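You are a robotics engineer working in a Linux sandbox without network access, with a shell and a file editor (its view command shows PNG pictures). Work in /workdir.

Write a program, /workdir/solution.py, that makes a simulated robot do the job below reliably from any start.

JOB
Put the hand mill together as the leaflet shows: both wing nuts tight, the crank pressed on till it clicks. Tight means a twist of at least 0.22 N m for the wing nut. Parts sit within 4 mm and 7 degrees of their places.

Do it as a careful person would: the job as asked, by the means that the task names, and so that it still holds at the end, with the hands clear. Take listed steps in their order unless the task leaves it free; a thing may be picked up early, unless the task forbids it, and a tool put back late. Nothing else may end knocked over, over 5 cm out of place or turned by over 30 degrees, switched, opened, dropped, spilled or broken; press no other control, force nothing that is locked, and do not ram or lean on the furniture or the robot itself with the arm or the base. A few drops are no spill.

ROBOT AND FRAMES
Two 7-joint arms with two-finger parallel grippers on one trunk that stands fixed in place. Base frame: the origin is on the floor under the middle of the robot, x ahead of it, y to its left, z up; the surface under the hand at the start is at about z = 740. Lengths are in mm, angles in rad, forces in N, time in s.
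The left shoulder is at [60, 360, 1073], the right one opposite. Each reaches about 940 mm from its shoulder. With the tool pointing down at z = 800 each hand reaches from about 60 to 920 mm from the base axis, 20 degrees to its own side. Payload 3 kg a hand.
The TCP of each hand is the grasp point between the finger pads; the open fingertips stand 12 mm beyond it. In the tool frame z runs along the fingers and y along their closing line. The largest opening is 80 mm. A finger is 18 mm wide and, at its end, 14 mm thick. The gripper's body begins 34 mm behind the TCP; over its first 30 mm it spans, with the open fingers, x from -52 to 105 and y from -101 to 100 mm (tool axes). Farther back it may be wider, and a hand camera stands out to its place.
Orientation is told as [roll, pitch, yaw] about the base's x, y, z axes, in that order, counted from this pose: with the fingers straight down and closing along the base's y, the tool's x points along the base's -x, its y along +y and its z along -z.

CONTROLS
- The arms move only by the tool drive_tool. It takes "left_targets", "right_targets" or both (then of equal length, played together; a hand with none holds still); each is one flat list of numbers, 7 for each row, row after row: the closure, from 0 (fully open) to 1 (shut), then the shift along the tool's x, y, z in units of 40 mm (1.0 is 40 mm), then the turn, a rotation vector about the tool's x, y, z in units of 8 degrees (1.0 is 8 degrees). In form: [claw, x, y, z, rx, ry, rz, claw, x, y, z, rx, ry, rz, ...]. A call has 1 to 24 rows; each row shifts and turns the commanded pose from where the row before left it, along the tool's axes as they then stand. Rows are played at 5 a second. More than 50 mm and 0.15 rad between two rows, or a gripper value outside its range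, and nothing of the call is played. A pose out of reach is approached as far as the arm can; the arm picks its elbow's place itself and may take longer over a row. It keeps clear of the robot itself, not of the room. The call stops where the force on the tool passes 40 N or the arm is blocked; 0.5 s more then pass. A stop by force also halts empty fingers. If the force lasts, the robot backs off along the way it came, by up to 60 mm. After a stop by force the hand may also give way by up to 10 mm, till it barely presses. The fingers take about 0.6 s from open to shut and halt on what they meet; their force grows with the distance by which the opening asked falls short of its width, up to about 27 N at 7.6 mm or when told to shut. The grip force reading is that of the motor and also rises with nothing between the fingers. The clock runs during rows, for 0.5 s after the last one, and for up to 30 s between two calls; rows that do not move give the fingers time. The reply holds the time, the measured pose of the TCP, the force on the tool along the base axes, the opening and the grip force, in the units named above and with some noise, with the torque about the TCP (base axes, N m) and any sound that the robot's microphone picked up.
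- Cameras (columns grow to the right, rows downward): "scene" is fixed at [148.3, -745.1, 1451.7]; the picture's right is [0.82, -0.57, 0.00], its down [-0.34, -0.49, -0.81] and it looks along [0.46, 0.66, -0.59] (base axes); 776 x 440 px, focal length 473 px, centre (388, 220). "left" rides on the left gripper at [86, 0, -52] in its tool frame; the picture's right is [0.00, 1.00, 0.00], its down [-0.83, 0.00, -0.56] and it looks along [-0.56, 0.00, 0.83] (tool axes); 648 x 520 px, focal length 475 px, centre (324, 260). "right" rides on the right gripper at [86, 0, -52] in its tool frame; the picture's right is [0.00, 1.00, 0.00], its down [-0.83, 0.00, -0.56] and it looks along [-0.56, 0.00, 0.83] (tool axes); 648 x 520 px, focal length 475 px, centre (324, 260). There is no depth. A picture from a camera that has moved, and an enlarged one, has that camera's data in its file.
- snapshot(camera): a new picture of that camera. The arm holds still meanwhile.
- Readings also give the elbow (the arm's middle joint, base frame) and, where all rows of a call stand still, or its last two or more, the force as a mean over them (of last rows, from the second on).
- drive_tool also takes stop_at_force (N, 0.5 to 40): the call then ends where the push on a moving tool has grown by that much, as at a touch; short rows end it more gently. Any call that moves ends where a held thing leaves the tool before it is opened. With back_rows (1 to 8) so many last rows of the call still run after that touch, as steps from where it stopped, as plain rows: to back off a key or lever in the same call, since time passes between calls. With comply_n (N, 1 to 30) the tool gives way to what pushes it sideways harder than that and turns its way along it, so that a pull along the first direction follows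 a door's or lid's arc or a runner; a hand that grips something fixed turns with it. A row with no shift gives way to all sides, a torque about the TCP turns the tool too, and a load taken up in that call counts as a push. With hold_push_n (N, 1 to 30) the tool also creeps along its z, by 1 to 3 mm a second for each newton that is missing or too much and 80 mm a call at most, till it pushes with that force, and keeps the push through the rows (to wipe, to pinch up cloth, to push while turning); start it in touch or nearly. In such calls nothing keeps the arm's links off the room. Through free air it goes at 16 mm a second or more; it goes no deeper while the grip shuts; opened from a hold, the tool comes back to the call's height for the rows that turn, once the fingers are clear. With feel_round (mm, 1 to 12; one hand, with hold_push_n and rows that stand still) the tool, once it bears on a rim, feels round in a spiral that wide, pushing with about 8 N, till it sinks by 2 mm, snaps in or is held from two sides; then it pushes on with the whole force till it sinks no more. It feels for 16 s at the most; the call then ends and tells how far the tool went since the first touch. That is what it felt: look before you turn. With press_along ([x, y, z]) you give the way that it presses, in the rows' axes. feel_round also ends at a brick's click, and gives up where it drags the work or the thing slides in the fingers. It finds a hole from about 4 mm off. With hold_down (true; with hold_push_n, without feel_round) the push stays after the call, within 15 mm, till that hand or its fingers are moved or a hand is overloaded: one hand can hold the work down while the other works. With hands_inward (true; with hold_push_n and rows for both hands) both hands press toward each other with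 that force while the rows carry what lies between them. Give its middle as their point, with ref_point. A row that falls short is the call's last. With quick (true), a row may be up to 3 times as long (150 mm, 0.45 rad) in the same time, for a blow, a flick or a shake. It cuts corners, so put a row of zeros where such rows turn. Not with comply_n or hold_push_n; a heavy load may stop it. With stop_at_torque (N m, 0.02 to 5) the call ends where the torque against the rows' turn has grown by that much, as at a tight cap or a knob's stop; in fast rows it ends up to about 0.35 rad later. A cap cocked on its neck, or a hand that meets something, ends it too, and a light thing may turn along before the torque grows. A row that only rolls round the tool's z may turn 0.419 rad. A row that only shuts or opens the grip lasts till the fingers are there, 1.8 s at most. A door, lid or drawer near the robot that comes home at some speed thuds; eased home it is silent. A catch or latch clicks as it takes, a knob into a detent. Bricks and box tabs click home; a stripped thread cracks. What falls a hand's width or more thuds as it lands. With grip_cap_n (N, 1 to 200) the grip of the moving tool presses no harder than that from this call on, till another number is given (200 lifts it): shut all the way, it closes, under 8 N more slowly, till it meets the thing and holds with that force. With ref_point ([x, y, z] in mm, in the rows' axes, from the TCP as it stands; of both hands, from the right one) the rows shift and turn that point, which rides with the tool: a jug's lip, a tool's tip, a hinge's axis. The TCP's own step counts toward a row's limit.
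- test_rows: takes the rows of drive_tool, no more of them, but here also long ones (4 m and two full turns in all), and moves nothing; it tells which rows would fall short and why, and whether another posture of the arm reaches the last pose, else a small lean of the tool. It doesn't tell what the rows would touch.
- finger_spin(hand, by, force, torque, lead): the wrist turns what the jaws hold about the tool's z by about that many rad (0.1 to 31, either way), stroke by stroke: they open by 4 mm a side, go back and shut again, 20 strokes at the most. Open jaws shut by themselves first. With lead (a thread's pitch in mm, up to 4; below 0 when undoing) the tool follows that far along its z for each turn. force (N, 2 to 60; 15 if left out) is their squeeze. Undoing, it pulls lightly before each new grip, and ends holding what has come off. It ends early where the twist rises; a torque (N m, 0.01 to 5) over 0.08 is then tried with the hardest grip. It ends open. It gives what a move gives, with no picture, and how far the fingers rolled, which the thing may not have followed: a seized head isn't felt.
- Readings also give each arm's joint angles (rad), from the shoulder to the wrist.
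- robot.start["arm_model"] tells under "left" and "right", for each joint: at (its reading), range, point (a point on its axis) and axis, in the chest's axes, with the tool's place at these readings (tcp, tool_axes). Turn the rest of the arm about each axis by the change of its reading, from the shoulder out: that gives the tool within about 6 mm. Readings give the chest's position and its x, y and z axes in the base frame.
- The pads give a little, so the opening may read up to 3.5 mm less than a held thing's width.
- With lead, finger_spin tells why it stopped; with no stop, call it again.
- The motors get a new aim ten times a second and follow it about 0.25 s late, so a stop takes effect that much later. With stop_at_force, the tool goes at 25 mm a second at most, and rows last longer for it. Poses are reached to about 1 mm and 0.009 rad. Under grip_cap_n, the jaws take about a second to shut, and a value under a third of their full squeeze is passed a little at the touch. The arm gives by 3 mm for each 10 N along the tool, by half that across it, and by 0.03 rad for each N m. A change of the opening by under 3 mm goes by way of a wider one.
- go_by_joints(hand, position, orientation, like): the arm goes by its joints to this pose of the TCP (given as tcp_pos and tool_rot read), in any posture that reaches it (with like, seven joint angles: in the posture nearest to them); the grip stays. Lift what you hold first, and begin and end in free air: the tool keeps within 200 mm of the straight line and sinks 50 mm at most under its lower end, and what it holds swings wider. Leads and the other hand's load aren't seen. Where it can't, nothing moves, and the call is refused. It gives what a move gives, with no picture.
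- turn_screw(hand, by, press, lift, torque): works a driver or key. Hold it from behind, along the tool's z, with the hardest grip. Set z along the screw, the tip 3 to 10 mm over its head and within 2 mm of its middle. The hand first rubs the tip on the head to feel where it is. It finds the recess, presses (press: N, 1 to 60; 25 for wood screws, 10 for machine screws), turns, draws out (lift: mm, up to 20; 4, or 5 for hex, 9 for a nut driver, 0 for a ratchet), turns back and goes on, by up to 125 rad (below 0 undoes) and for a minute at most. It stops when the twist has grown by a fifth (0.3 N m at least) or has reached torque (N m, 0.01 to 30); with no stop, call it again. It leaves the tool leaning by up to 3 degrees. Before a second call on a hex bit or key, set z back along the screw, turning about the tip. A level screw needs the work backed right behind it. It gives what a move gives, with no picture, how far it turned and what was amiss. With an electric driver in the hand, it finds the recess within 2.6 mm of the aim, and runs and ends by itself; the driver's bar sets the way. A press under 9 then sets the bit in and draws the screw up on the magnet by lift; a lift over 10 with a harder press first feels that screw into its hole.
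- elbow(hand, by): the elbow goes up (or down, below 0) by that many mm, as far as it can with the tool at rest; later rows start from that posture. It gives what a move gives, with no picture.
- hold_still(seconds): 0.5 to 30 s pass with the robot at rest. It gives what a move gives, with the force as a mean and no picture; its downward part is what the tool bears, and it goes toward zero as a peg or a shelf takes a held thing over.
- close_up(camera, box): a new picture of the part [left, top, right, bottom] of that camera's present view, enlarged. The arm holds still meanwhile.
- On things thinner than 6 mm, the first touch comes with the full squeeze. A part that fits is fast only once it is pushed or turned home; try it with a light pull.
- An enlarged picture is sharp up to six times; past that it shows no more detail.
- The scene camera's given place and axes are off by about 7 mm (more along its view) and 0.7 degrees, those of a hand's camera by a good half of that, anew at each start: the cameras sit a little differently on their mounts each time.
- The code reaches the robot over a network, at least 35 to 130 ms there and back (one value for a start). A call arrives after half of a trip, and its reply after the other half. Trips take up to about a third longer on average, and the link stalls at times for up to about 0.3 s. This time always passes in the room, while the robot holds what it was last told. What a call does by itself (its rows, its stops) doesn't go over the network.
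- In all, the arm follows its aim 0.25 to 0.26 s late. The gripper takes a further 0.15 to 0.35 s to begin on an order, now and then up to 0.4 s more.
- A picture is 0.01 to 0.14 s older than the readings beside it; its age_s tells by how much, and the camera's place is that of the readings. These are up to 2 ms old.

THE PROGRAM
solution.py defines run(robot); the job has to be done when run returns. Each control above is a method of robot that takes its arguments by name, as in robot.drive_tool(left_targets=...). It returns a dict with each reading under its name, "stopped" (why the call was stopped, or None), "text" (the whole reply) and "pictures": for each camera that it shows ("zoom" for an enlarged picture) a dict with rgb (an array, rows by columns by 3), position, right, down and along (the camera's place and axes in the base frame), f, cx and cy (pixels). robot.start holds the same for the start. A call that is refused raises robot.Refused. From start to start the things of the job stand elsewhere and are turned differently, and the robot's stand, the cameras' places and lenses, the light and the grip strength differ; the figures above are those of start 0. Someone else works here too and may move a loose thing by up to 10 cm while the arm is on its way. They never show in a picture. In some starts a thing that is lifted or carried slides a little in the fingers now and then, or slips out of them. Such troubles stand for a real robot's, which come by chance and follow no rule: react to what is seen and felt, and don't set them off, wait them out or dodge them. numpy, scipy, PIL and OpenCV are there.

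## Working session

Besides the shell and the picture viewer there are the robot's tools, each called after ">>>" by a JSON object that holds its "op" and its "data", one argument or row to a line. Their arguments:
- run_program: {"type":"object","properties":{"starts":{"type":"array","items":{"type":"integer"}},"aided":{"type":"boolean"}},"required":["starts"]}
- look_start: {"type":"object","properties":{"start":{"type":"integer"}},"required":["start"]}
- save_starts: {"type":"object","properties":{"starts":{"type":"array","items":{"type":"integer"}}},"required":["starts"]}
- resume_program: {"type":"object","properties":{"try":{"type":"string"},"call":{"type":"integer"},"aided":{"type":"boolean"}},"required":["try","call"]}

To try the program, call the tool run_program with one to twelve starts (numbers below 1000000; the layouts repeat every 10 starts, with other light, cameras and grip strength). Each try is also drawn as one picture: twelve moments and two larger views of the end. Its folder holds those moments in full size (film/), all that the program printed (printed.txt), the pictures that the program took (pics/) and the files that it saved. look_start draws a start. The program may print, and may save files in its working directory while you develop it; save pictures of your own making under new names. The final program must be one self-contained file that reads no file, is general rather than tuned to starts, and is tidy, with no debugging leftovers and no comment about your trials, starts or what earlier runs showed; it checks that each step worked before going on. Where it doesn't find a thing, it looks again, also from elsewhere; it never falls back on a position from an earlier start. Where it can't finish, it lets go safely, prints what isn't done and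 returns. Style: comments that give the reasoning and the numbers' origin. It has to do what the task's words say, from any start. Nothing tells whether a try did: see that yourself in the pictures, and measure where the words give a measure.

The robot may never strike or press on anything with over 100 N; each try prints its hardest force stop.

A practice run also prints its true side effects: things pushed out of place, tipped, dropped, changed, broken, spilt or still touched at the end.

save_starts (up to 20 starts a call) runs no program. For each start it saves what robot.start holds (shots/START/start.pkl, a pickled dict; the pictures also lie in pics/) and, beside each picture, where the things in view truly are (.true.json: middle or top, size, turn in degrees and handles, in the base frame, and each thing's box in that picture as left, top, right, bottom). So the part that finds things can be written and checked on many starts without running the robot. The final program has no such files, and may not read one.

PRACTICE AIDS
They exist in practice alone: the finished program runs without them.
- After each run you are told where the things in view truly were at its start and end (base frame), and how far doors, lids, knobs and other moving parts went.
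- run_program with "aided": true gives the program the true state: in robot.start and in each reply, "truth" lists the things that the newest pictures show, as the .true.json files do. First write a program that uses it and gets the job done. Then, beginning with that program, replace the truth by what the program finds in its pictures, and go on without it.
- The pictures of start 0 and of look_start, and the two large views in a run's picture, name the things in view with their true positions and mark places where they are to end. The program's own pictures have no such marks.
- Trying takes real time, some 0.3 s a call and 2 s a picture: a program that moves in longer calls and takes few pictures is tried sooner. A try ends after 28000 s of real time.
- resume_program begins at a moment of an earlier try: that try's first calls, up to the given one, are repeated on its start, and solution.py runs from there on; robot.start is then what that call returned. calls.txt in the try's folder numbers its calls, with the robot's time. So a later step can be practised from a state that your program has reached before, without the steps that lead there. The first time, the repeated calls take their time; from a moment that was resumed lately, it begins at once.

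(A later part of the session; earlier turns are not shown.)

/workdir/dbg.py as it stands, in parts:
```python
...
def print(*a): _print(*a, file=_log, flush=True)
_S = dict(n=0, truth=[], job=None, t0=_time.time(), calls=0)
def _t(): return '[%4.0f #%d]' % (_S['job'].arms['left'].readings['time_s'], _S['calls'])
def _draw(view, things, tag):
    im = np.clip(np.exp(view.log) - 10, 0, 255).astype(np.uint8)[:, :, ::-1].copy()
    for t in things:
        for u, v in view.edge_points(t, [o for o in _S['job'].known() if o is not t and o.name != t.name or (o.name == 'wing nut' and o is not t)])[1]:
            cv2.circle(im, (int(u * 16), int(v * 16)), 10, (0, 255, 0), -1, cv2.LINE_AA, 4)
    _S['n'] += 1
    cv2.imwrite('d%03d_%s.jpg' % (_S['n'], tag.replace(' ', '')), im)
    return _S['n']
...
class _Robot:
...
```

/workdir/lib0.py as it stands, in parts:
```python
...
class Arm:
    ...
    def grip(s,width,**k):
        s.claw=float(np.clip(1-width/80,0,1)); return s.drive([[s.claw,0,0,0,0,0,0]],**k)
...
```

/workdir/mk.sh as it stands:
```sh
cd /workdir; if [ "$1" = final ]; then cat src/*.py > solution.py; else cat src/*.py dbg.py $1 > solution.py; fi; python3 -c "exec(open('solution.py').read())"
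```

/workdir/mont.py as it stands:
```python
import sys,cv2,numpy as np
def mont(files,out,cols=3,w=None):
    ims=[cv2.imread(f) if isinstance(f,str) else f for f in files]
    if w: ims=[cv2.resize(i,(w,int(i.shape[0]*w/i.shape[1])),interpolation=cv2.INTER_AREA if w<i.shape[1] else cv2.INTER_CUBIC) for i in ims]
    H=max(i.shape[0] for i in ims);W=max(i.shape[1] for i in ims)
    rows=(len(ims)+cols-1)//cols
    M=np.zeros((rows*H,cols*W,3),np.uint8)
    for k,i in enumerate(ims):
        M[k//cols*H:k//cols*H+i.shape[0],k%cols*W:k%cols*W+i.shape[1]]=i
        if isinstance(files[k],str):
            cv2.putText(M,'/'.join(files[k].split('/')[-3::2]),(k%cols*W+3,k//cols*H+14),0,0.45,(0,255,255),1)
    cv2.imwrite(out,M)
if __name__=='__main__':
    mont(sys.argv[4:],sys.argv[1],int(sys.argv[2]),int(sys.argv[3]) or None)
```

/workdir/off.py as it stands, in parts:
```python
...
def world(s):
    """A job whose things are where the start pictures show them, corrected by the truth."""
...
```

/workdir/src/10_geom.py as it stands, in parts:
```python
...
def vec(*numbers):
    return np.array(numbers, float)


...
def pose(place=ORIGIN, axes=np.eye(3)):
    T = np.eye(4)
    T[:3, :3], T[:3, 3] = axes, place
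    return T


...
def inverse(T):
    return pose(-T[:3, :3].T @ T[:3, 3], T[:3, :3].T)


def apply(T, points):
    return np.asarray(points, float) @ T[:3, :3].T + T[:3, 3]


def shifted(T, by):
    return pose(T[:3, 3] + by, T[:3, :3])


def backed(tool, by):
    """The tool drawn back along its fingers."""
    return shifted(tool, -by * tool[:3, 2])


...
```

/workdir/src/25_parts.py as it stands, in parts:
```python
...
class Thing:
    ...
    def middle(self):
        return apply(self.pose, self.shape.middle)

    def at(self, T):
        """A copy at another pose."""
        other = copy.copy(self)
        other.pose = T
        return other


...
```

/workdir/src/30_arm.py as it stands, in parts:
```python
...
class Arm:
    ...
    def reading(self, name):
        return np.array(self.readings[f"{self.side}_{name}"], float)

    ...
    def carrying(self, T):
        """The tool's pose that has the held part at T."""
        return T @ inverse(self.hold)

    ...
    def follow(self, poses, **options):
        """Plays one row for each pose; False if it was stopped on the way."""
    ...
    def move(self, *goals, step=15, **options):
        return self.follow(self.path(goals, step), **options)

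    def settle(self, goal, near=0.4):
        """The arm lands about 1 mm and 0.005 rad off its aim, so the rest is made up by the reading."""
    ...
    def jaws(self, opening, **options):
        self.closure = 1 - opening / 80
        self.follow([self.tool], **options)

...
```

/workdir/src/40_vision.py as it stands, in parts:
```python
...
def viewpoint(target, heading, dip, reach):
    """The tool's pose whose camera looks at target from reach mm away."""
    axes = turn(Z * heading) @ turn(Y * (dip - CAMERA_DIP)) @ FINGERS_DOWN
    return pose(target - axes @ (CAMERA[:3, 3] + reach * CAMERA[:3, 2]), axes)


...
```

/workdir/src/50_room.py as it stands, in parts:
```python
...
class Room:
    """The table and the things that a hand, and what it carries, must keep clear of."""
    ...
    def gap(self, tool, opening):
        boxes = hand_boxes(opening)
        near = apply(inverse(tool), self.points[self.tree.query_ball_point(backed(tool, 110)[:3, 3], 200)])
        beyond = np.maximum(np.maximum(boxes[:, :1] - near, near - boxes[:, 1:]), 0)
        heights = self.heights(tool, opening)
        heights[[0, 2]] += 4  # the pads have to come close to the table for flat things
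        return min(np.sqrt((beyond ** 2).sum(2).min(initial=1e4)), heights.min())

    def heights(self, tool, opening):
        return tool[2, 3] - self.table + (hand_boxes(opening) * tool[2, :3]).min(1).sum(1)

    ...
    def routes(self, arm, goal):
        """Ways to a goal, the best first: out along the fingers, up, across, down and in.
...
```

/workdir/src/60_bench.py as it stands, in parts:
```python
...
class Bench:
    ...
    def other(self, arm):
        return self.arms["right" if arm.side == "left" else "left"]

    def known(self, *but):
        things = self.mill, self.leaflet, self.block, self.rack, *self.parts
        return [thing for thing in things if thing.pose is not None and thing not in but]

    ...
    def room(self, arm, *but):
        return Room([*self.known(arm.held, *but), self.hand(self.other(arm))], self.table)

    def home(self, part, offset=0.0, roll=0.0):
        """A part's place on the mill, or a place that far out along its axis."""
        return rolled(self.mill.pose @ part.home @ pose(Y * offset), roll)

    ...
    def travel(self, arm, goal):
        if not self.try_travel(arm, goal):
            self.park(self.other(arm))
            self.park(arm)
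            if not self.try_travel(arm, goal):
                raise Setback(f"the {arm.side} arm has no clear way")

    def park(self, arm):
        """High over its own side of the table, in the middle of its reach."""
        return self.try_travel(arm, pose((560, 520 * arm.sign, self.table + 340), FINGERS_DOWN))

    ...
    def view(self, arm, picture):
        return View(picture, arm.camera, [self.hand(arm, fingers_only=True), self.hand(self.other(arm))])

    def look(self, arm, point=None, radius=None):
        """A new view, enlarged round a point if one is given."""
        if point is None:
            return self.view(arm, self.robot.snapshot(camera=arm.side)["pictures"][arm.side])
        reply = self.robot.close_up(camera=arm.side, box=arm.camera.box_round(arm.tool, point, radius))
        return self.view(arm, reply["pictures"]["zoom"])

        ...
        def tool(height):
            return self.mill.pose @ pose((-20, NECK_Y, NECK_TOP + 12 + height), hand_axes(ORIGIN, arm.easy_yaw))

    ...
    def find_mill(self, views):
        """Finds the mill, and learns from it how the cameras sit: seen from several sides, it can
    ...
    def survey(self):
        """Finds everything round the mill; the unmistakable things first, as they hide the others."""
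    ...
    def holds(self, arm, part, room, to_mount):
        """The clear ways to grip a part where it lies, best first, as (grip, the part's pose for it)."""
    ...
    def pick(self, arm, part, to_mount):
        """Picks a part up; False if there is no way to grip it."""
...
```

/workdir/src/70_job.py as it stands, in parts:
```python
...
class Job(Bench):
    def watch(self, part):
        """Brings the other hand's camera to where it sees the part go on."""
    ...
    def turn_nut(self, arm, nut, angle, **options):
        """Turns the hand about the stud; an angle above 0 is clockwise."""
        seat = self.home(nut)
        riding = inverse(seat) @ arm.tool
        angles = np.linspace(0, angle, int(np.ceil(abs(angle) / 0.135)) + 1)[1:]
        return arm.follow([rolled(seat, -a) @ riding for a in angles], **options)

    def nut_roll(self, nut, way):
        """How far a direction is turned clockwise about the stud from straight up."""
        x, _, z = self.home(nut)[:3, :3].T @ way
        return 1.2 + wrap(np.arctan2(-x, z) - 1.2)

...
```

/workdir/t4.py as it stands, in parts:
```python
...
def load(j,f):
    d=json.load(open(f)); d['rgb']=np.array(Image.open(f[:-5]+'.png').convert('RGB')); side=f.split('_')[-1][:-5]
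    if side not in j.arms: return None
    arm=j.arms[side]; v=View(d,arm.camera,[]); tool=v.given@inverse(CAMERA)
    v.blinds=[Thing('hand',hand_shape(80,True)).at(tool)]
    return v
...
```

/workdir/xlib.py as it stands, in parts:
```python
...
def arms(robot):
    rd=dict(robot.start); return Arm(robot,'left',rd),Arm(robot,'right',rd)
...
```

```bash
cd /workdir; sed -n '/DONE bridge/,$p' runs/027_start39/log.txt | cut -c1-250; sed -n '1,14p' runs/027_start39/log.txt | cut -c1-300
```

```text
[ 295 #263] == DONE bridge real 386
[ 304 #268] no wing nut s0.30 32
[ 304 #268] LOST wing nut [770.2 230.7 750.7] [([828.0, 197.0, 751.0], 0, 73.0), ([820.0, 315.0, 751.0], 0, -98.0)]
[ 308 #272] saw wing nut [828.2 195.7 750.6] s1.53  err[ 0.2 -1.3 -0.4] tilt0 33
[ 313 #276] saw wing nut [829.2 197.2 750.2] s1.68  err[ 1.2  0.2 -0.8] tilt0 34
[ 326 #288] pick wing nut True 14.2 0
[ 334 #295]  held wing nut e0.88  slide [-0.5  2.   0.1] [38.2  5.3  6.2] rel [-0.3 33.1  0.8] [35.4  4.6 12. ]  err[-0.1  0.4 -0.6] tilt90 [35, 36]
[ 339 #303]  held wing nut e0.88  slide [-0.4  1.9 -0.3] [48.   8.3  6.9] rel [ 0.1 24.  -0.8] [8.3 4.9 0.6]  err[-0.6  0.3 -0.5] tilt92 [37, 38]
     [ 341 #306] STOP stopped in row 1 (left hand): the held thing left the tool; the commanded pose is now the measured one [] [0.3 0.1 0.3] [591.1 143.9 879.9] 0.0
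[ 342 #306] LOST wing nut [590.7 142.3 880.1] [([633.0, 93.0, 747.0], 90, 142.0), ([820.0, 315.0, 751.0], 0, -98.0)]
Trying again: the wing nut slipped out of the fingers.
[ 349 #310] no wing nut s0.84 39
[ 353 #313] no wing nut s0.81 40
[ 357 #316] no wing nut s0.76 41
[ 364 #320] no wing nut s0.78 42
[ 366 #323] no wing nut s0.00 43
[ 369 #326] no wing nut s0.00 44
[ 371 #329] no wing nut s0.00 45
[ 377 #335] no wing nut s0.83 46
[ 381 #338] no wing nut s1.06 47
      reach: right hand would fall short: (row 14: the arm is stretched; short by 17.0 mm and 0.122 rad; no clear posture r
[ 386 #347] no wing nut s0.84 48
[ 389 #350] no wing nut s1.06 49
      reach: right hand would fall short: (row 8: the arm is stretched; short by 23.0 mm and 0.0 rad; no clear posture reac
[ 391 #356] no wing nut s0.00 50
[ 394 #359] no wing nut s0.00 51
[ 396 #362] no wing nut s0.00 52
[ 399 #365] no wing nut s0.00 53
[ 401 #368] no wing nut s0.00 54
Trying again: the wing nut is not to be seen.
[ 408 #378] no wing nut s0.83 55
[ 412 #381] no wing nut s0.75 56
[ 420 #385] saw wing nut [634.4  91.1 750.9] s1.16  err[ 1.4 -1.9  3.9] tilt90 57
[ 420 #385] pick wing nut False 80.2 
[ 421 #387] pick wing nut False 80.2 
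[ 426 #389] pick wing nut False 79.9 
Trying again: the wing nut lies where it cannot be gripped.
[ 426 #389] pick wing nut False 80.2 
[ 429 #391] pick wing nut False 80.2 
[ 431 #393] pick wing nut False 79.9 
Trying again: the wing nut lies where it cannot be gripped.
[ 434 #397] pick wing nut False 80.2 
[ 435 #399] pick wing nut False 80.2 
[ 438 #401] pick wing nut False 79.9 
Trying again: the wing nut lies where it cannot be gripped.
[ 438 #401] pick wing nut False 80.2 
[ 440 #403] pick wing nut False 80.2 
[ 443 #405] pick wing nut False 79.9 
Trying again: the wing nut lies where it cannot be gripped.
[ 446 #409] pick wing nut False 80.2 
[ 447 #411] pick wing nut False 80.2 
[ 449 #413] pick wing nut False 79.9 
Stopped: the wing nut lies where it cannot be gripped.
Not done: wing nut, wing nut, crank, hopper
[   0 #0] saw mill [649.7  52.1 837.4] s1.63  1
      reach: right hand would fall short: (row 8: the arm is stretched; short by 5.0 mm and 0.052 rad; no clear posture rea
[  42 #40]    touch left left [-0.2 -0.3 -7. ] F [0.1 0.1 0.7] w 0.0
[  45 #42] felt -1.0 -> 880.3
[  45 #42] mill [649.8  69.5 880.3] [-0.9  0.2 -4.6] e0.81 [array([ 1.9, -2.7, 11.4, -0.2,  3.4, -0.1]), array([-5.1, -0.2,  1.5, -1. , -9.4, -3.1])]
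[  69 #61] survey leaflet [1085   98  871]; block [ 841 -312  751]; rack [911 410 752]; auger [591 398 758]; eared plate [911 376 788]; hubbed plate [912 450 787]; bridge [634 250 750]; wing nut [645 118 751]; wing nut [820 313 751]; crank [ 610 -295  752]; hopper [ 724 -117  783]
[  77 #67] saw wing nut [645.9 119.3 750.1] s1.40  err[-0.1  0.3 -0.9] tilt0 2
[  89 #78] pick wing nut True 13.2 41
[  92 #80] LOST wing nut [769.4 239.  785.9] [([774.0, 236.0, 753.0], 27, 71.0), ([820.0, 315.0, 751.0], 0, -98.0)]
Trying again: the wing nut slipped out of the fingers.
[  98 #84] saw wing nut [770.  230.7 750.7] s1.53  err[ 0.  -1.3 -0.3] tilt0 3
[ 103 #88] saw auger [590.7 399.3 758.3] s1.58  err[-0.3  0.3  0.3] tilt90 4
[ 115 #98] pick auger True 36.2 1
[ 122 #105]  held auger e0.79  slide [-0.2 -1.8 -0.7] [ 3.1  0.4 -4.8] rel [  1.5 147.8   0.8] [ 5.  -1.7  0.3]  err[0.7 0.3 0.4] tilt90 [5, 6]
```

```bash
cd /workdir; for s in 31 34 35; do echo == $s; tac runs/027_start$s/log.txt | sed '/DONE wing/q' | tac | cut -c1-210 | head -42; done
```

```text
== 31
[ 927 #678] == DONE wing nut real 1070
[ 927 #678] pick crank False 79.8 
[ 939 #684] saw crank [ 608.8 -424.4  752.5] s1.60  err[ 0.8 -0.4  0.5] tilt90 56
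[ 953 #698] pick crank True 8.4 3
[ 954 #701]  held crank e0.75 e0.76  slide [-0.   0.3 -0.2] [ -25.8 -115.4    3.1] rel [ 86.2 132.5 -93. ] [  56.7 3013.6   38.2]  err[ 0.5 -1.4 -4.9] tilt90 [57]
[ 960 #705]    touch right left [-0.8 -0.1 -4.1] F [ 0.5 -0.2 -0.2] w 8.4
[ 963 #707] put down
Trying again: the crank had to be moved first.
[ 963 #707] pick crank False 34.6 
[ 966 #712] saw crank [ 608.8 -423.8  752.3] s1.57  err[ 1.8 -0.8  0.3] tilt90 58
[ 979 #725] pick crank True 8.6 3
[ 980 #728]  held crank e0.84  slide [-0.3  0.4 -0.7] [-24.5   4.3   2.7] rel [ 87.2 132.3 -94. ] [  77.2 3136.    30. ]  err[ 1.3 -0.6  0.4] tilt90 [59]
[ 988 #735]    touch right left [-0.3 -1.3 -6.4] F [-0.1 -0.1 -1. ] w 8.6
[ 991 #737] put down
Trying again: the crank had to be moved first.
[ 994 #741] pick crank False 34.9 
[ 998 #746] saw crank [ 610.2 -419.5  752.2] s1.64  err[ 1.2 -0.5  0.2] tilt90 60
[1010 #758] pick crank True 8.6 3
[1011 #761]  held crank e0.79 e0.79  slide [ 0.3  0.9 -3.1] [-12.8 -77.3  -3. ] rel [ 84.9 131.1 -90.4] [  75.9 3058.5   23.5]  err[ 1.4 -0.5 -0.6] tilt90 [61]
[1019 #768]    touch right left [ 0.6  0.3 -7.3] F [-0.6 -0.4  0.3] w 8.6
[1022 #770] put down
Trying again: the crank had to be moved first.
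[1022 #770] pick crank False 34.7 
[1025 #775] saw crank [ 607.8 -424.3  752.1] s1.62  err[ 0.8 -0.3  0.1] tilt90 62
[1040 #789] pick crank True 8.4 3
[1041 #792]  held crank e0.80 e0.80  slide [ 0.6  0.5 -3.8] [ 25.5 -69.6  -0.6] rel [ 86.1 132.3 -90.2] [  76.6 3070.1  -45.4]  err[ 1.2 -0.6 -0.8] tilt90 [63]
[1046 #795]    touch right left [-0.8 -0.7 -6.8] F [ 1.1 -0.3  0.2] w 8.4
[1049 #797] put down
Trying again: the crank had to be moved first.
[1052 #801] pick crank False 34.5 
[1056 #806] saw crank [ 608.8 -423.8  752.1] s1.61  err[ 1.8 -0.8  0.1] tilt90 64
Trying again: the fingers did not get hold of the crank.
[1070 #816] no crank s0.29 65
[1070 #816] LOST crank [ 608.8 -423.8  752.1] [([574.0, -489.0, 752.0], 90, 179.0)]
[1076 #820] saw crank [ 575.9 -489.7  752.8] s1.60  err[ 1.9 -0.7  0.8] tilt90 66
[1083 #824] saw crank [ 573.7 -489.6  753. ] s1.46  err[-0.3 -0.6  1. ] tilt90 67
[1098 #836] pick crank True 23.3 1
[1107 #843]  held crank e0.81  slide [ 0.2  0.  -0.5] [-8.7 -2.7  0.7] rel [-1.6 33.6  2.3] [-9.4 -4.  -3. ]  err[-0.2 -0.4  0.8] tilt90 [68, 69]
[1109 #847]  held crank e0.81  slide [ 0.1  0.3 -0.7] [-7.6 -2.3 -2. ] rel [-0.4 28.6  0.2] [-1.2  2.7 -3.8]  err[ 0.1 -1.3  0.9] tilt90 [70, 71]
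     [1113 #853] STOP None ['heard: snap'] [-2.4 -5.7 -1.7] [ 746.1 -298.9  884.3] 23.3
[1115 #853] on crank [-2.8  0.8  9.2]
[1117 #855]    force [-0.2 -4.6  0. ] [ 745.7 -299.   884.2] 23.3
== 34
[ 926 #674] == DONE wing nut real 1097
[ 926 #674] pick crank False 80.4 
[ 937 #680] saw crank [ 670.1 -486.1  752.8] s1.46  err[ 2.1 -0.1  0.8] tilt90 58
[ 949 #691] pick crank True 8.5 14
[ 950 #694]  held crank e0.84  slide [-0.8  0.4  3.5] [-15.7  18.2   1.9] rel [ 49.9 175.3 -93.5] [   67.5 -3139.8   -43.6]  err[ 0.7 -0.3  0.5] tilt90 [59]
[ 958 #701]    touch right left [ 0.1  0.4 -4.9] F [-0.3 -0.1  0.1] w 8.5
[ 961 #703] put down
Trying again: the crank had to be moved first.
[ 961 #703] pick crank False 34.8 
[ 963 #708] saw crank [ 650.8 -460.5  752.9] s1.47  err[ 1.8 -0.5  0.9] tilt90 60
[ 977 #722] pick crank True 8.9 14
[ 978 #725]  held crank e0.84  slide [0.3 0.2 2.5] [-16.9  23.    2.2] rel [ 47.8 175.9 -95.4] [   73.1 -3136.7   -48.1]  err[1.  0.3 0.9] tilt90 [61]
[ 983 #729]    touch right left [-0.8  0.7 -5.2] F [ 0.  -1.2 -0.7] w 8.9
[ 986 #731] put down
Trying again: the crank had to be moved first.
[ 991 #735] pick crank False 34.7 
[ 995 #740] saw crank [ 650.5 -461.2  752.9] s1.47  err[ 1.5 -0.2  0.9] tilt90 62
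[1010 #752] pick crank True 9.0 14
[1010 #755]  held crank e0.83  slide [ 0.4 -0.   2.7] [-20.4  23.8   1.8] rel [ 48.7 175.9 -94.5] [   69.3 -3137.2   -43.6]  err[1.  0.2 0.7] tilt90 [63]
[1015 #758]    touch right left [-0.3  0.2 -5.4] F [-0.4 -0.1 -1.9] w 9.0
[1018 #760] put down
Trying again: the crank had to be moved first.
[1018 #760] pick crank False 34.9 
[1020 #765] saw crank [ 650.6 -460.9  753.1] s1.51  err[1.6 0.1 1.1] tilt90 64
[1030 #774] pick crank True 8.7 14
[1031 #777]  held crank e0.84  slide [0.  0.5 3.3] [-20.5  28.6   1.4] rel [ 49.6 176.8 -94.1] [   89.2 -3135.5   -48. ]  err[ 1.6 -0.   1.2] tilt90 [65]
[1036 #781]    touch right left [-0.2  0.6 -6.3] F [ 0.3  0.8 -1.2] w 8.7
[1040 #783] put down
Trying again: the crank had to be moved first.
[1044 #787] pick crank False 34.7 
[1047 #792] saw crank [ 650.  -460.9  753.3] s1.47  err[ 1.  -0.9  1.3] tilt90 66
[1060 #804] pick crank True 8.8 14
[1060 #807]  held crank e0.84  slide [-0.4 -0.3  3.5] [-18.8  24.9   2.1] rel [ 49.6 176.8 -94.2] [   77.1 -3138.8   -45.5]  err[ 1.3 -0.5  0.9] tilt90 [67]
[1067 #813]    touch right left [-0.8 -0.2 -5.3] F [ 0.1 -0.8 -2.2] w 8.8
[1071 #815] put down
Trying again: the crank had to be moved first.
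[1071 #815] pick crank False 34.8 
[1072 #820] saw crank [ 651.4 -460.9  753.3] s1.42  err[1.4 0.1 1.3] tilt90 68
[1083 #829] pick crank True 8.9 14
[1084 #832]  held crank e0.83  slide [0.1 0.2 3.6] [-17.3  34.2   2.4] rel [ 49.1 177.7 -94.4] [   77.7 -3132.9   -31.4]  err[ 0.9 -0.3  0.6] tilt90 [69]
[1090 #837]    touch right left [ 0.9  0.4 -5.8] F [ 0.7  0.2 -0.6] w 8.9
[1093 #839] put down
== 35
[ 923 #669] == DONE wing nut real 1133
[ 928 #673] saw crank [ 606.8 -380.4  752.9] s1.44  err[ 0.8 -0.4  0.9] tilt90 54
[ 937 #680] pick crank True 23.5 1
     [ 937 #682] STOP stopped in row 8 (right hand): the held thing left the tool; the commanded pose is now the measured one [] [-0.4 -0.2  0.2] [ 694.8 -333.8  826.1] 0.0
[ 939 #682] LOST crank [ 644.6 -332.2  821.6] [([626.0, -391.0, 752.0], 90, -151.0)]
Trying again: the crank slipped out of the fingers.
[ 945 #686] saw crank [ 627.7 -391.3  752.5] s1.54  err[ 1.7 -0.3  0.5] tilt90 55
[ 953 #690] saw crank [ 627.  -391.1  752.7] s1.44  err[ 1.  -0.1  0.7] tilt90 56
[ 964 #699] pick crank True 23.5 1
[ 972 #706]  held crank e0.78  slide [0.7 0.5 0.2] [-19.   -6.8  -4.7] rel [ 0.  34.7  1.8] [-21.3  -1.   -9.4]  err[ 0.7 -0.7  0.6] tilt89 [57, 58]
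[ 978 #714]  held crank e0.78 e0.78  slide [0.6 0.2 0.1] [-17.8  -5.2  -5.6] rel [-0.3 28.1 -0.1] [ 3.   1.5 -2.8]  err[ 1.  -0.4  0.6] tilt90 [59, 60]
     [ 982 #719] STOP None ['heard: snap'] [ 0.4 -6.1 -1.9] [ 745.9 -248.4  884. ] 23.5
[ 984 #719] on crank [-3.3  0.6  5.5]
[ 986 #721]    force [ 0.  -2.4 -1. ] [ 745.7 -248.6  883.9] 23.5
[ 988 #723]    force [-1.3  0.5 -2.5] [ 744.9 -249.1  884.2] 23.5
[ 990 #725]    force [-1.1  1.4 -1.5] [ 744.8 -249.6  883.8] 23.5
[ 992 #727]    force [-1.6  2.7 -1.6] [ 744.9 -251.4  883.1] 23.5
[ 994 #729]    force [-0.9  2.9 -2.8] [ 744.5 -252.4  883.3] 23.5
[ 996 #731]    force [-1.5  4.8 -2.7] [ 744.6 -252.4  883. ] 23.5
[1016 #742]  inspect crank e0.73  [-0.8  0.7  6. ]  err[ 0.3  0.  -0. ] tilt90 [61, 62]
[1016 #742] == DONE crank real 1269
[1025 #746] saw hopper [ 787.  -242.3  783. ] s1.53  err[ 1.  -0.3  1. ] tilt0 63
[1035 #756] pick hopper True 2.1 0
[1052 #767]  held hopper e0.68 e0.68  slide [ 1.4 -4.   5.2] [-24.9 -22.  -12.2] rel [ 1.3 39.3  4.7] [-24.3 -19.  -18.9]  err[0.6 0.2 1.8] tilt2 [64, 65]
[1057 #774]  held hopper e0.68 e0.68  slide [ 1.6 -4.2  5.5] [-26.6 -23.3 -11.5] rel [ 0.2 35.5  0.4] [-2.7 -0.3  0.6]  err[ 0.6 -0.4  1. ] tilt0 [66, 67]
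[1064 #779] on hopper [0.6 0.8 2.8]
[1067 #783]  inspect hopper e0.67  [1.5 0.4 9.9]  err[ 0.4 -0.2  1. ] tilt1 [68, 69]
[1067 #783] == DONE hopper real 1341
Done: the mill is put together.
```

```bash
cd /workdir; sed -n '2,22p' runs/027_start31/log.txt | cut -c1-330; cat > t5.py <<'E'
exec(open('off.py').read())
for s,c,h in ((1,(608,-424),None),(1,(574,-489),None),(1,(596,-394),None),(4,(650,-460),(607,-541)),(4,(668,-486),(607,-541))):
    j=world(s); p=j.parts[6]; arm=j.arms['right']
    for q in j.parts[:6]: q.pose=j.home(q)
    p.pose=shifted(p.pose,vec(*c,p.middle[2])-p.middle)
    if h: q=j.parts[7]; q.pose=shifted(q.pose,vec(*h,q.middle[2])-q.middle)
    R=j.room(arm,p)
    g=[g for g in p.grips[:2] if (p.pose@g.pose)[2,2]<0][0]; T=p.pose@g.pose
    print(s,c,len(j.holds(arm,p,R,True)),T[:3,3],T[:3,2],{t.name:round(min(Room([t],740).gap(backed(T,b),g.opening) for b in (0,25,50,70))) for t in j.known(p)}, R.heights(T,g.opening).min())
E
python3 t5.py
```

```text
      reach: left hand would fall short: (row 4: the arm is stretched; short by 10.0 mm and 0.105 rad; no clear posture rea
[  48 #43]    touch left left [ 0.2 -0.1 -7.9] F [ 1.1  1.2 -0.1] w 0.0
[  50 #45] felt -0.1 -> 880.8
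[  50 #45] mill [ 650.  -130.5  880.8] [-0.3 -1.4  1.5] e0.81 [array([-1.2,  2. ,  7.4,  3.2, -4.9,  2.8]), array([ 3. , -2.5,  2.8,  0.2,  0.8,  0.5])]
[  72 #64] survey leaflet [1044 -120  874]; block [ 843 -512  751]; rack [913 212 753]; auger [679 191 759]; eared plate [911 178 788]; hubbed plate [911 252 787]; bridge [649  -5 751]; wing nut [608 -60 751]; wing nut [781 206 751]; crank [ 597 -395  753]; hopper [ 778 -392  783]
[  79 #70] saw wing nut [606.9 -60.8 751.1] s1.62  err[ 0.9 -0.8  0.1] tilt0 2
[  90 #80] pick wing nut True 35.1 7
[  94 #83]  held wing nut e0.85  slide [-1.  -2.7  0.3] [ 10.4  10.  -80.8] rel [  60.7  166.7 -106.1] [1437.9 -820.5 -912.8]  err[-0.2  0.4  0.1] tilt1 [3]
[ 102 #90]    touch left left [ 0.7  0.2 -4.6] F [-0.8 -0.8 -0.3] w 35.1
[ 105 #92] put down
[ 114 #98] saw crank [ 596.5 -394.9  752.7] s1.59  err[ 0.5 -0.9  0.7] tilt90 4
[ 127 #111] pick crank True 8.5 3
[ 128 #114]  held crank e0.78  slide [ 0.3  0.6 -2.6] [ 15.1 -54.4  -2.5] rel [ 86.4 133.5 -89. ] [  38.4 3078.7  -32.8]  err[ 1.  -0.7 -1. ] tilt90 [5]
[ 133 #117]    touch right left [-0.2  0.8 -5.9] F [-0.5  0.5 -1.2] w 8.5
[ 136 #119] put down
[ 140 #123] saw auger [679.2 192.  758.8] s1.59  err[-0.8 -0.   0.8] tilt90 6
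[ 150 #131] pick auger True 36.0 1
[ 161 #139]  held auger e0.81  slide [ 0.4 -0.1 -0.9] [ 5.  -2.1  6.1] rel [ -0.1 147.7  -0.3] [ 4.3 -5.4 11.1]  err[-0.3  0.2  0.9] tilt90 [7, 8]
[ 166 #147]  held auger e0.81  slide [ 0.6  0.1 -0.8] [ 5.2 -2.2  6.2] rel [  0.3 142.3  -0.2] [-0.5 -0.8  2.5]  err[-0.1 -0.2  0.5] tilt90 [9, 10]
[ 177 #154] on auger [31.   0.8  4.3]
[ 192 #165]    touch left left [-1.2 -5.5  0.9] F [ 0.1  1.2 -0.4] w 0.0
1 (608, -424) 0 [ 655.6 -440.3  756. ] [ 0.   0.4 -0.9] {'mill': 5, 'leaflet': 5, 'block': 5, 'rack': 5, 'auger': 5, 'eared plate': 5, 'hubbed plate': 5, 'bridge': 5, 'wing nut': 5, 'hopper': 1} 1.1692084121863822
1 (574, -489) 1 [ 621.6 -505.3  756. ] [ 0.   0.4 -0.9] {'mill': 5, 'leaflet': 5, 'block': 5, 'rack': 5, 'auger': 5, 'eared plate': 5, 'hubbed plate': 5, 'bridge': 5, 'wing nut': 5, 'hopper': 5} 1.1692084121863822
1 (596, -394) 0 [ 643.6 -410.3  756. ] [ 0.   0.4 -0.9] {'mill': 5, 'leaflet': 5, 'block': 5, 'rack': 5, 'auger': 5, 'eared plate': 5, 'hubbed plate': 5, 'bridge': 5, 'wing nut': 5, 'hopper': 0} 1.1692084121863822
4 (650, -460) 0 [ 698.7 -473.   756. ] [-0.   0.4 -0.9] {'mill': 5, 'leaflet': 5, 'block': 5, 'rack': 5, 'auger': 5, 'eared plate': 5, 'hubbed plate': 5, 'bridge': 5, 'wing nut': 5, 'hopper': 0} 1.1692084121863822
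4 (668, -486) 0 [ 716.7 -499.   756. ] [-0.   0.4 -0.9] {'mill': 5, 'leaflet': 5, 'block': 5, 'rack': 5, 'auger': 5, 'eared plate': 5, 'hubbed plate': 5, 'bridge': 5, 'wing nut': 5, 'hopper': 0} 1.1692084121863822
```

```bash
cd /workdir; cat > e3.py <<'E'

def run(robot):
    robot=_Robot(robot); j=Job(robot); L,R=j.arms['left'],j.arms['right']
    rng=np.random.default_rng(int(robot.start['pictures']['left']['rgb'].sum()))
    try:
        j.find_mill([j.view(j.arms[s], robot.start["pictures"][s]) for s in ("right","left")]); j.survey()
        if rng.random()<0.4:
            nut=j.parts[4]; g=nut.grips[0]; j.watch(nut); L.jaws(48); j.travel(L,j.home(nut,31)@g.pose); L.move(j.home(nut,3)@g.pose,step=4)
            def show(tag): print(_t(),tag,'%.2f'%j.nut_roll(nut,L.tool[:3,0]),apply(inverse(j.home(nut)),L.tool[:3,3]),(L.reading('joint angles')*57.3),L.reading('elbow'),re.findall('.*short.*',L.readings['text']))
            for k in range(12):
                r=j.nut_roll(nut,L.tool[:3,0]); show('at  ')
                j.turn_nut(L,nut,np.pi-max(r-0.3,0)); show('fwd ')
                r=j.nut_roll(nut,L.tool[:3,0])-np.pi
                j.turn_nut(L,nut,-np.pi); show('back'); L.settle(j.home(nut,3,-r)@g.pose,near=0.5)
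            L.move(backed(L.tool,60)); j.park(L)
        for p in [j.parts[i] for i in (2,1,3,4,5,0,7,6)]:
            try:
                arm=j.arms[p.side]; j.park(j.other(arm))
                if not j.pick(arm,p,True): continue
                goal=arm.carrying(j.home(p,p.entry+16,arm.grip.roll))
                poses=next(j.room(arm).routes(arm,goal)); u=rng.random(); n=len(poses) if u<0.4 else int(rng.random()*len(poses))+1
                arm.follow(poses[:n]); at=p.middle; arm.held=None; arm.jaws(min(arm.opening+12,80)); arm.follow([arm.tool]*8); p.pose=None
                arm.jaws(80); arm.move(backed(arm.tool,40))
                j.travel(arm,viewpoint(vec(*at[:2],740),0,1.1,450)); v=j.look(arm); n_=_draw(v,[],'drop'+p.name)
                print(_t(),'DROP',p.name,at,[(t['centre'],t['tilt'],t['yaw']) for t in _S['truth'] if p.name.split()[0] in t['name']],n_)
                t=[t for t in _S['truth'] if p.name.split()[0] in t['name']]
            except Setback as e: print('setback',p.name,e)
    except Exception: print(_tb.format_exc())
E
sh mk.sh e3.py; python3 - <<'E'
import pickle
s=pickle.load(open('/workdir/shots/0/start.pkl','rb'))
m=s['arm_model']['left']; print({k:(v if k!='joints' else [x['range'] for x in v]) for k,v in m.items()} if isinstance(m,dict) else m)
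E
```

```text
{'at': [0.08954, -0.05061, 0.04573, 1.93679, 0.00244, 1.25524, 0.13456], 'range': [[-2.86234, 2.86234], [-1.72788, 1.72788], [-2.86234, 2.86234], [0.10472, 3.03687], [-2.86234, 2.86234], [-0.57596, 3.12414], [-3.64774, 2.07694]], 'point': [[60.0, 360.0, 0.0], [60.0, 360.0, 0.0], [44.1, 361.4, 315.6], [125.7, 350.3, 319.8], [512.8, 297.8, 279.1], [512.8, 297.8, 279.1], [600.0, 286.0, 172.1]], 'axis': [[0.0, 0.0, -1.0], [0.0893, 0.996, 0.0], [0.0504, -0.0045, -0.9987], [0.1347, 0.9909, 0.0023], [-0.9421, 0.1274, 0.3102], [0.134, 0.991, 0.0], [-0.0001, 0.0, 1.0]], 'slides': [False, False, False, False, False, False, False], 'tcp': [600.0, 286.0, 72.1], 'tool_axes': [[-1.0, -0.0001, -0.0001], [-0.0001, 1.0, 0.0], [0.0001, 0.0, -1.0]]}
```

>>> {"op": "run_program", "data": {
  "starts": [40,41,42,43,44,45,46,47,48,49,50,51],
  "aided": true
}}

```text
start 40: the program ran to its end; ended at 347 s after 267 calls; force stops 0; side effects: mill auger on the floor; picture: runs/028_start40/film.png
truly, at the start (base frame, mm): mill auger middle [566.0, 243.0, 758.0], turned -13.0 degrees; eared grinding plate middle [910.0, 178.0, 787.0], turned 0.0 degrees; hubbed grinding plate middle [910.0, 253.0, 786.0], turned 121.0 degrees; mill bridge middle [684.0, 26.0, 750.0], turned 73.0 degrees; mill hopper middle [820.0, -364.0, 782.0], turned 80.0 degrees; wing nut middle [842.0, 361.0, 751.0], turned -107.0 degrees; wing nut middle [671.0, 304.0, 751.0], turned -131.0 degrees; mill crank middle [660.0, -440.0, 752.0], turned 153.0 degrees
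truly, at the end (base frame, mm): mill auger middle [426.0, -58.0, 18.0], turned 74.0 degrees; eared grinding plate middle [885.0, 131.0, 758.0], turned -92.0 degrees; hubbed grinding plate middle [668.0, 59.0, 754.0], turned -2.0 degrees; mill bridge middle [683.0, 21.0, 750.0], turned 75.0 degrees; mill hopper middle [890.0, -1.0, 772.0], turned 30.0 degrees; wing nut middle [811.0, 274.0, 753.0], turned -120.0 degrees; wing nut middle [648.0, 197.0, 751.0], turned -118.0 degrees; mill crank middle [692.0, -322.0, 752.0], turned 177.0 degrees

start 41: the program ran to its end; ended at 324 s after 238 calls; force stops 0; side effects: mill nut2 on the floor; mill crank was dropped, not set down; mill disc was dropped, not set down; mill hopper was dropped, not set down; picture: runs/028_start41/film.png
truly, at the start (base frame, mm): mill auger middle [680.0, 192.0, 758.0], turned 24.0 degrees; eared grinding plate middle [910.0, 178.0, 787.0], turned 0.0 degrees; hubbed grinding plate middle [910.0, 253.0, 786.0], turned 121.0 degrees; mill bridge middle [648.0, -4.0, 750.0], turned 90.0 degrees; mill hopper middle [775.0, -390.0, 782.0], turned 115.0 degrees; wing nut middle [780.0, 205.0, 751.0], turned -25.0 degrees; wing nut middle [606.0, -60.0, 751.0], turned 26.0 degrees; mill crank middle [596.0, -394.0, 752.0], turned 179.0 degrees
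truly, at the end (base frame, mm): mill auger middle [845.0, 118.0, 758.0], turned -134.0 degrees; eared grinding plate middle [650.0, -52.0, 783.0], turned -26.0 degrees; hubbed grinding plate middle [612.0, 1.0, 754.0], turned 69.0 degrees; mill bridge middle [635.0, 11.0, 750.0], turned 81.0 degrees; mill hopper middle [726.0, -156.0, 772.0], turned 33.0 degrees; wing nut middle [737.0, -37.0, 747.0], turned 138.0 degrees; mill crank middle [685.0, -318.0, 752.0], turned 177.0 degrees

start 42: the program ran to its end; ended at 300 s after 229 calls; force stops 0; side effects: none; picture: runs/028_start42/film.png
truly, at the start (base frame, mm): mill auger middle [611.0, 302.0, 758.0], turned -32.0 degrees; eared grinding plate middle [910.0, 278.0, 787.0], turned 0.0 degrees; hubbed grinding plate middle [910.0, 353.0, 786.0], turned 121.0 degrees; mill bridge middle [746.0, 64.0, 750.0], turned 96.0 degrees; mill hopper middle [809.0, -251.0, 782.0], turned 15.0 degrees; wing nut middle [717.0, 133.0, 751.0], turned 10.0 degrees; wing nut middle [593.0, 109.0, 751.0], turned -99.0 degrees; mill crank middle [589.0, -306.0, 752.0], turned 177.0 degrees
truly, at the end (base frame, mm): mill auger middle [651.0, 53.0, 768.0], turned -87.0 degrees; eared grinding plate middle [716.0, 156.0, 743.0], turned 96.0 degrees; hubbed grinding plate middle [895.0, 493.0, 754.0], turned -16.0 degrees; mill bridge middle [674.0, 81.0, 750.0], turned 98.0 degrees; mill hopper middle [727.0, -175.0, 773.0], turned -149.0 degrees; wing nut middle [714.0, 154.0, 747.0], turned -15.0 degrees; wing nut middle [566.0, 22.0, 747.0], turned 129.0 degrees; mill crank middle [642.0, -266.0, 752.0], turned 108.0 degrees

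start 43: the program ran to its end; ended at 284 s after 234 calls; force stops 0; side effects: mill crank was dropped, not set down; mill bridge was dropped, not set down; mill hopper was dropped, not set down; picture: runs/028_start43/film.png
truly, at the start (base frame, mm): mill auger middle [570.0, 293.0, 758.0], turned -6.0 degrees; eared grinding plate middle [910.0, 278.0, 787.0], turned 0.0 degrees; hubbed grinding plate middle [910.0, 353.0, 786.0], turned 121.0 degrees; mill bridge middle [745.0, 165.0, 750.0], turned 80.0 degrees; mill hopper middle [735.0, -197.0, 782.0], turned 38.0 degrees; wing nut middle [680.0, 86.0, 751.0], turned 167.0 degrees; wing nut middle [794.0, 376.0, 751.0], turned 69.0 degrees; mill crank middle [694.0, -396.0, 752.0], turned 162.0 degrees
truly, at the end (base frame, mm): mill auger middle [573.0, 283.0, 758.0], turned 179.0 degrees; eared grinding plate middle [861.0, 218.0, 756.0], turned -89.0 degrees; hubbed grinding plate middle [658.0, 115.0, 754.0], turned 99.0 degrees; mill bridge middle [646.0, -29.0, 750.0], turned 93.0 degrees; mill hopper middle [739.0, -39.0, 772.0], turned 113.0 degrees; wing nut middle [731.0, 106.0, 751.0], turned 86.0 degrees; mill crank middle [695.0, -222.0, 752.0], turned 178.0 degrees

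start 44: the program ran to its end; ended at 326 s after 258 calls; force stops 0; side effects: mill disc on the floor; mill bridge was dropped, not set down; mill hopper was dropped, not set down; mill disc was dropped, not set down; picture: runs/028_start44/film.png
truly, at the start (base frame, mm): mill auger middle [609.0, 233.0, 758.0], turned 0.0 degrees; eared grinding plate middle [910.0, 178.0, 787.0], turned 0.0 degrees; hubbed grinding plate middle [910.0, 253.0, 786.0], turned 121.0 degrees; mill bridge middle [629.0, -1.0, 750.0], turned 81.0 degrees; mill hopper middle [653.0, -335.0, 782.0], turned 161.0 degrees; wing nut middle [658.0, 82.0, 751.0], turned -88.0 degrees; wing nut middle [739.0, 298.0, 751.0], turned 163.0 degrees; mill crank middle [668.0, -486.0, 752.0], turned -177.0 degrees
truly, at the end (base frame, mm): mill auger middle [626.0, 122.0, 758.0], turned -177.0 degrees; eared grinding plate middle [649.0, -51.0, 783.0], turned -58.0 degrees; hubbed grinding plate middle [552.0, 170.0, 14.0], turned 14.0 degrees; mill bridge middle [639.0, -17.0, 750.0], turned 84.0 degrees; mill hopper middle [803.0, -383.0, 773.0], turned 39.0 degrees; wing nut middle [598.0, -49.0, 757.0], turned 131.0 degrees; wing nut middle [718.0, 11.0, 747.0], turned 1.0 degrees; mill crank middle [686.0, -317.0, 752.0], turned 174.0 degrees

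start 45: the program ran to its end; ended at 313 s after 255 calls; force stops 0; side effects: mill ring was dropped, not set down; mill disc was dropped, not set down; mill hopper was dropped, not set down; picture: runs/028_start45/film.png
truly, at the start (base frame, mm): mill auger middle [583.0, 255.0, 758.0], turned 20.0 degrees; eared grinding plate middle [910.0, 228.0, 787.0], turned 0.0 degrees; hubbed grinding plate middle [910.0, 303.0, 786.0], turned 121.0 degrees; mill bridge middle [708.0, 74.0, 750.0], turned 113.0 degrees; mill hopper middle [786.0, -242.0, 782.0], turned -42.0 degrees; wing nut middle [814.0, 347.0, 751.0], turned 79.0 degrees; wing nut middle [685.0, 336.0, 751.0], turned 153.0 degrees; mill crank middle [606.0, -380.0, 752.0], turned -153.0 degrees
truly, at the end (base frame, mm): mill auger middle [640.0, 86.0, 762.0], turned 9.0 degrees; eared grinding plate middle [798.0, 151.0, 759.0], turned 84.0 degrees; hubbed grinding plate middle [765.0, 221.0, 754.0], turned 134.0 degrees; mill bridge middle [648.0, 18.0, 750.0], turned 90.0 degrees; mill hopper middle [819.0, -296.0, 773.0], turned -26.0 degrees; wing nut middle [739.0, 67.0, 751.0], turned 96.0 degrees; wing nut middle [640.0, 271.0, 746.0], turned -121.0 degrees; mill crank middle [661.0, -312.0, 752.0], turned 153.0 degrees

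start 46: the program ran to its end; ended at 511 s after 338 calls; force stops 0; side effects: none; picture: runs/028_start46/film.png
truly, at the start (base frame, mm): mill auger middle [610.0, 287.0, 758.0], turned 3.0 degrees; eared grinding plate middle [960.0, 228.0, 787.0], turned 0.0 degrees; hubbed grinding plate middle [960.0, 303.0, 786.0], turned 121.0 degrees; mill bridge middle [740.0, 26.0, 750.0], turned 90.0 degrees; mill hopper middle [796.0, -176.0, 782.0], turned 39.0 degrees; wing nut middle [814.0, 117.0, 751.0], turned 159.0 degrees; wing nut middle [715.0, 265.0, 751.0], turned -33.0 degrees; mill crank middle [740.0, -338.0, 752.0], turned 166.0 degrees
truly, at the end (base frame, mm):

start 47: the program ran to its end; ended at 275 s after 225 calls; force stops 0; side effects: none; picture: runs/028_start47/film.png
truly, at the start (base frame, mm): mill auger middle [596.0, 328.0, 758.0], turned 2.0 degrees; eared grinding plate middle [910.0, 278.0, 787.0], turned 0.0 degrees; hubbed grinding plate middle [910.0, 353.0, 786.0], turned 121.0 degrees; mill bridge middle [731.0, 166.0, 750.0], turned 80.0 degrees; mill hopper middle [745.0, -209.0, 782.0], turned -20.0 degrees; wing nut middle [767.0, 403.0, 751.0], turned -113.0 degrees; wing nut middle [586.0, 60.0, 751.0], turned -116.0 degrees; mill crank middle [693.0, -398.0, 752.0], turned 148.0 degrees
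truly, at the end (base frame, mm): mill auger middle [745.0, 73.0, 758.0], turned -178.0 degrees; eared grinding plate middle [780.0, 201.0, 783.0], turned 3.0 degrees; hubbed grinding plate middle [643.0, 89.0, 754.0], turned 81.0 degrees; mill bridge middle [711.0, 152.0, 762.0], turned 71.0 degrees; mill hopper middle [663.0, -87.0, 965.0], turned -53.0 degrees; wing nut middle [733.0, 213.0, 751.0], turned -70.0 degrees; wing nut middle [586.0, 60.0, 751.0], turned -116.0 degrees; mill crank middle [677.0, -233.0, 752.0], turned 175.0 degrees

start 48: the program ran to its end; ended at 507 s after 345 calls; force stops 0; side effects: none; picture: runs/028_start48/film.png
truly, at the start (base frame, mm): mill auger middle [678.0, 280.0, 758.0], turned -6.0 degrees; eared grinding plate middle [910.0, 228.0, 787.0], turned 0.0 degrees; hubbed grinding plate middle [910.0, 303.0, 786.0], turned 121.0 degrees; mill bridge middle [622.0, 72.0, 750.0], turned 84.0 degrees; mill hopper middle [813.0, -296.0, 782.0], turned 100.0 degrees; wing nut middle [794.0, 122.0, 751.0], turned 151.0 degrees; wing nut middle [782.0, 301.0, 751.0], turned 12.0 degrees; mill crank middle [631.0, -345.0, 752.0], turned 173.0 degrees
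truly, at the end (base frame, mm): mill auger middle [668.0, 85.0, 758.0], turned -2.0 degrees; eared grinding plate middle [648.0, -50.0, 750.0], turned -88.0 degrees; hubbed grinding plate middle [621.0, 218.0, 760.0], turned 48.0 degrees; mill bridge middle [619.0, 130.0, 750.0], turned 122.0 degrees; mill hopper middle [813.0, -299.0, 782.0], turned 105.0 degrees; wing nut middle [767.0, 78.0, 747.0], turned 170.0 degrees; wing nut middle [716.0, 145.0, 746.0], turned 144.0 degrees; mill crank middle [645.0, -327.0, 752.0], turned 175.0 degrees

start 49: the program ran to its end; ended at 273 s after 231 calls; force stops 0; side effects: none; picture: runs/028_start49/film.png
truly, at the start (base frame, mm): mill auger middle [591.0, 399.0, 758.0], turned 4.0 degrees; eared grinding plate middle [910.0, 378.0, 787.0], turned 0.0 degrees; hubbed grinding plate middle [910.0, 453.0, 786.0], turned 121.0 degrees; mill bridge middle [633.0, 252.0, 750.0], turned 104.0 degrees; mill hopper middle [722.0, -117.0, 782.0], turned -27.0 degrees; wing nut middle [646.0, 119.0, 751.0], turned 12.0 degrees; wing nut middle [820.0, 315.0, 751.0], turned -98.0 degrees; mill crank middle [609.0, -293.0, 752.0], turned 160.0 degrees
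truly, at the end (base frame, mm): mill auger middle [612.0, 326.0, 758.0], turned -174.0 degrees; eared grinding plate middle [910.0, 376.0, 788.0], turned -90.0 degrees; hubbed grinding plate middle [909.0, 419.0, 798.0], turned -90.0 degrees; mill bridge middle [648.0, 183.0, 750.0], turned 60.0 degrees; mill hopper middle [967.0, -67.0, 773.0], turned -50.0 degrees; wing nut middle [646.0, 119.0, 751.0], turned 12.0 degrees; wing nut middle [781.0, 251.0, 751.0], turned -113.0 degrees; mill crank middle [664.0, -180.0, 752.0], turned 172.0 degrees

start 50: the program ran to its end; ended at 548 s after 350 calls; force stops 0; side effects: mill hopper on the floor; picture: runs/028_start50/film.png
truly, at the start (base frame, mm): mill auger middle [566.0, 243.0, 758.0], turned -13.0 degrees; eared grinding plate middle [910.0, 178.0, 787.0], turned 0.0 degrees; hubbed grinding plate middle [910.0, 253.0, 786.0], turned 121.0 degrees; mill bridge middle [684.0, 26.0, 750.0], turned 73.0 degrees; mill hopper middle [820.0, -364.0, 782.0], turned 80.0 degrees; wing nut middle [842.0, 361.0, 751.0], turned -107.0 degrees; wing nut middle [671.0, 304.0, 751.0], turned -131.0 degrees; mill crank middle [660.0, -440.0, 752.0], turned 153.0 degrees
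truly, at the end (base frame, mm): mill auger middle [641.0, -25.0, 766.0], turned -35.0 degrees; eared grinding plate middle [654.0, -101.0, 750.0], turned -86.0 degrees; hubbed grinding plate middle [661.0, 68.0, 754.0], turned -86.0 degrees; mill bridge middle [676.0, 20.0, 750.0], turned 91.0 degrees; mill hopper middle [-79.0, 468.0, 33.0], turned -34.0 degrees; wing nut middle [656.0, -12.0, 747.0], turned -98.0 degrees; wing nut middle [543.0, -32.0, 747.0], turned 165.0 degrees; mill crank middle [691.0, -326.0, 752.0], turned 174.0 degrees

start 51: the program ran to its end; ended at 324 s after 246 calls; force stops 0; side effects: none; picture: runs/028_start51/film.png
truly, at the start (base frame, mm): mill auger middle [680.0, 192.0, 758.0], turned 24.0 degrees; eared grinding plate middle [910.0, 178.0, 787.0], turned 0.0 degrees; hubbed grinding plate middle [910.0, 253.0, 786.0], turned 121.0 degrees; mill bridge middle [648.0, -4.0, 750.0], turned 90.0 degrees; mill hopper middle [775.0, -390.0, 782.0], turned 115.0 degrees; wing nut middle [780.0, 205.0, 751.0], turned -25.0 degrees; wing nut middle [606.0, -60.0, 751.0], turned 26.0 degrees; mill crank middle [596.0, -394.0, 752.0], turned 179.0 degrees
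truly, at the end (base frame, mm): mill auger middle [612.0, -42.0, 761.0], turned -91.0 degrees; eared grinding plate middle [656.0, -95.0, 749.0], turned -89.0 degrees; hubbed grinding plate middle [879.0, 322.0, 754.0], turned 116.0 degrees; mill bridge middle [644.0, 10.0, 750.0], turned 80.0 degrees; mill hopper middle [642.0, -163.0, 964.0], turned 127.0 degrees; wing nut middle [754.0, 86.0, 751.0], turned 178.0 degrees; wing nut middle [531.0, -60.0, 747.0], turned -55.0 degrees; mill crank middle [647.0, -358.0, 752.0], turned -180.0 degrees
```

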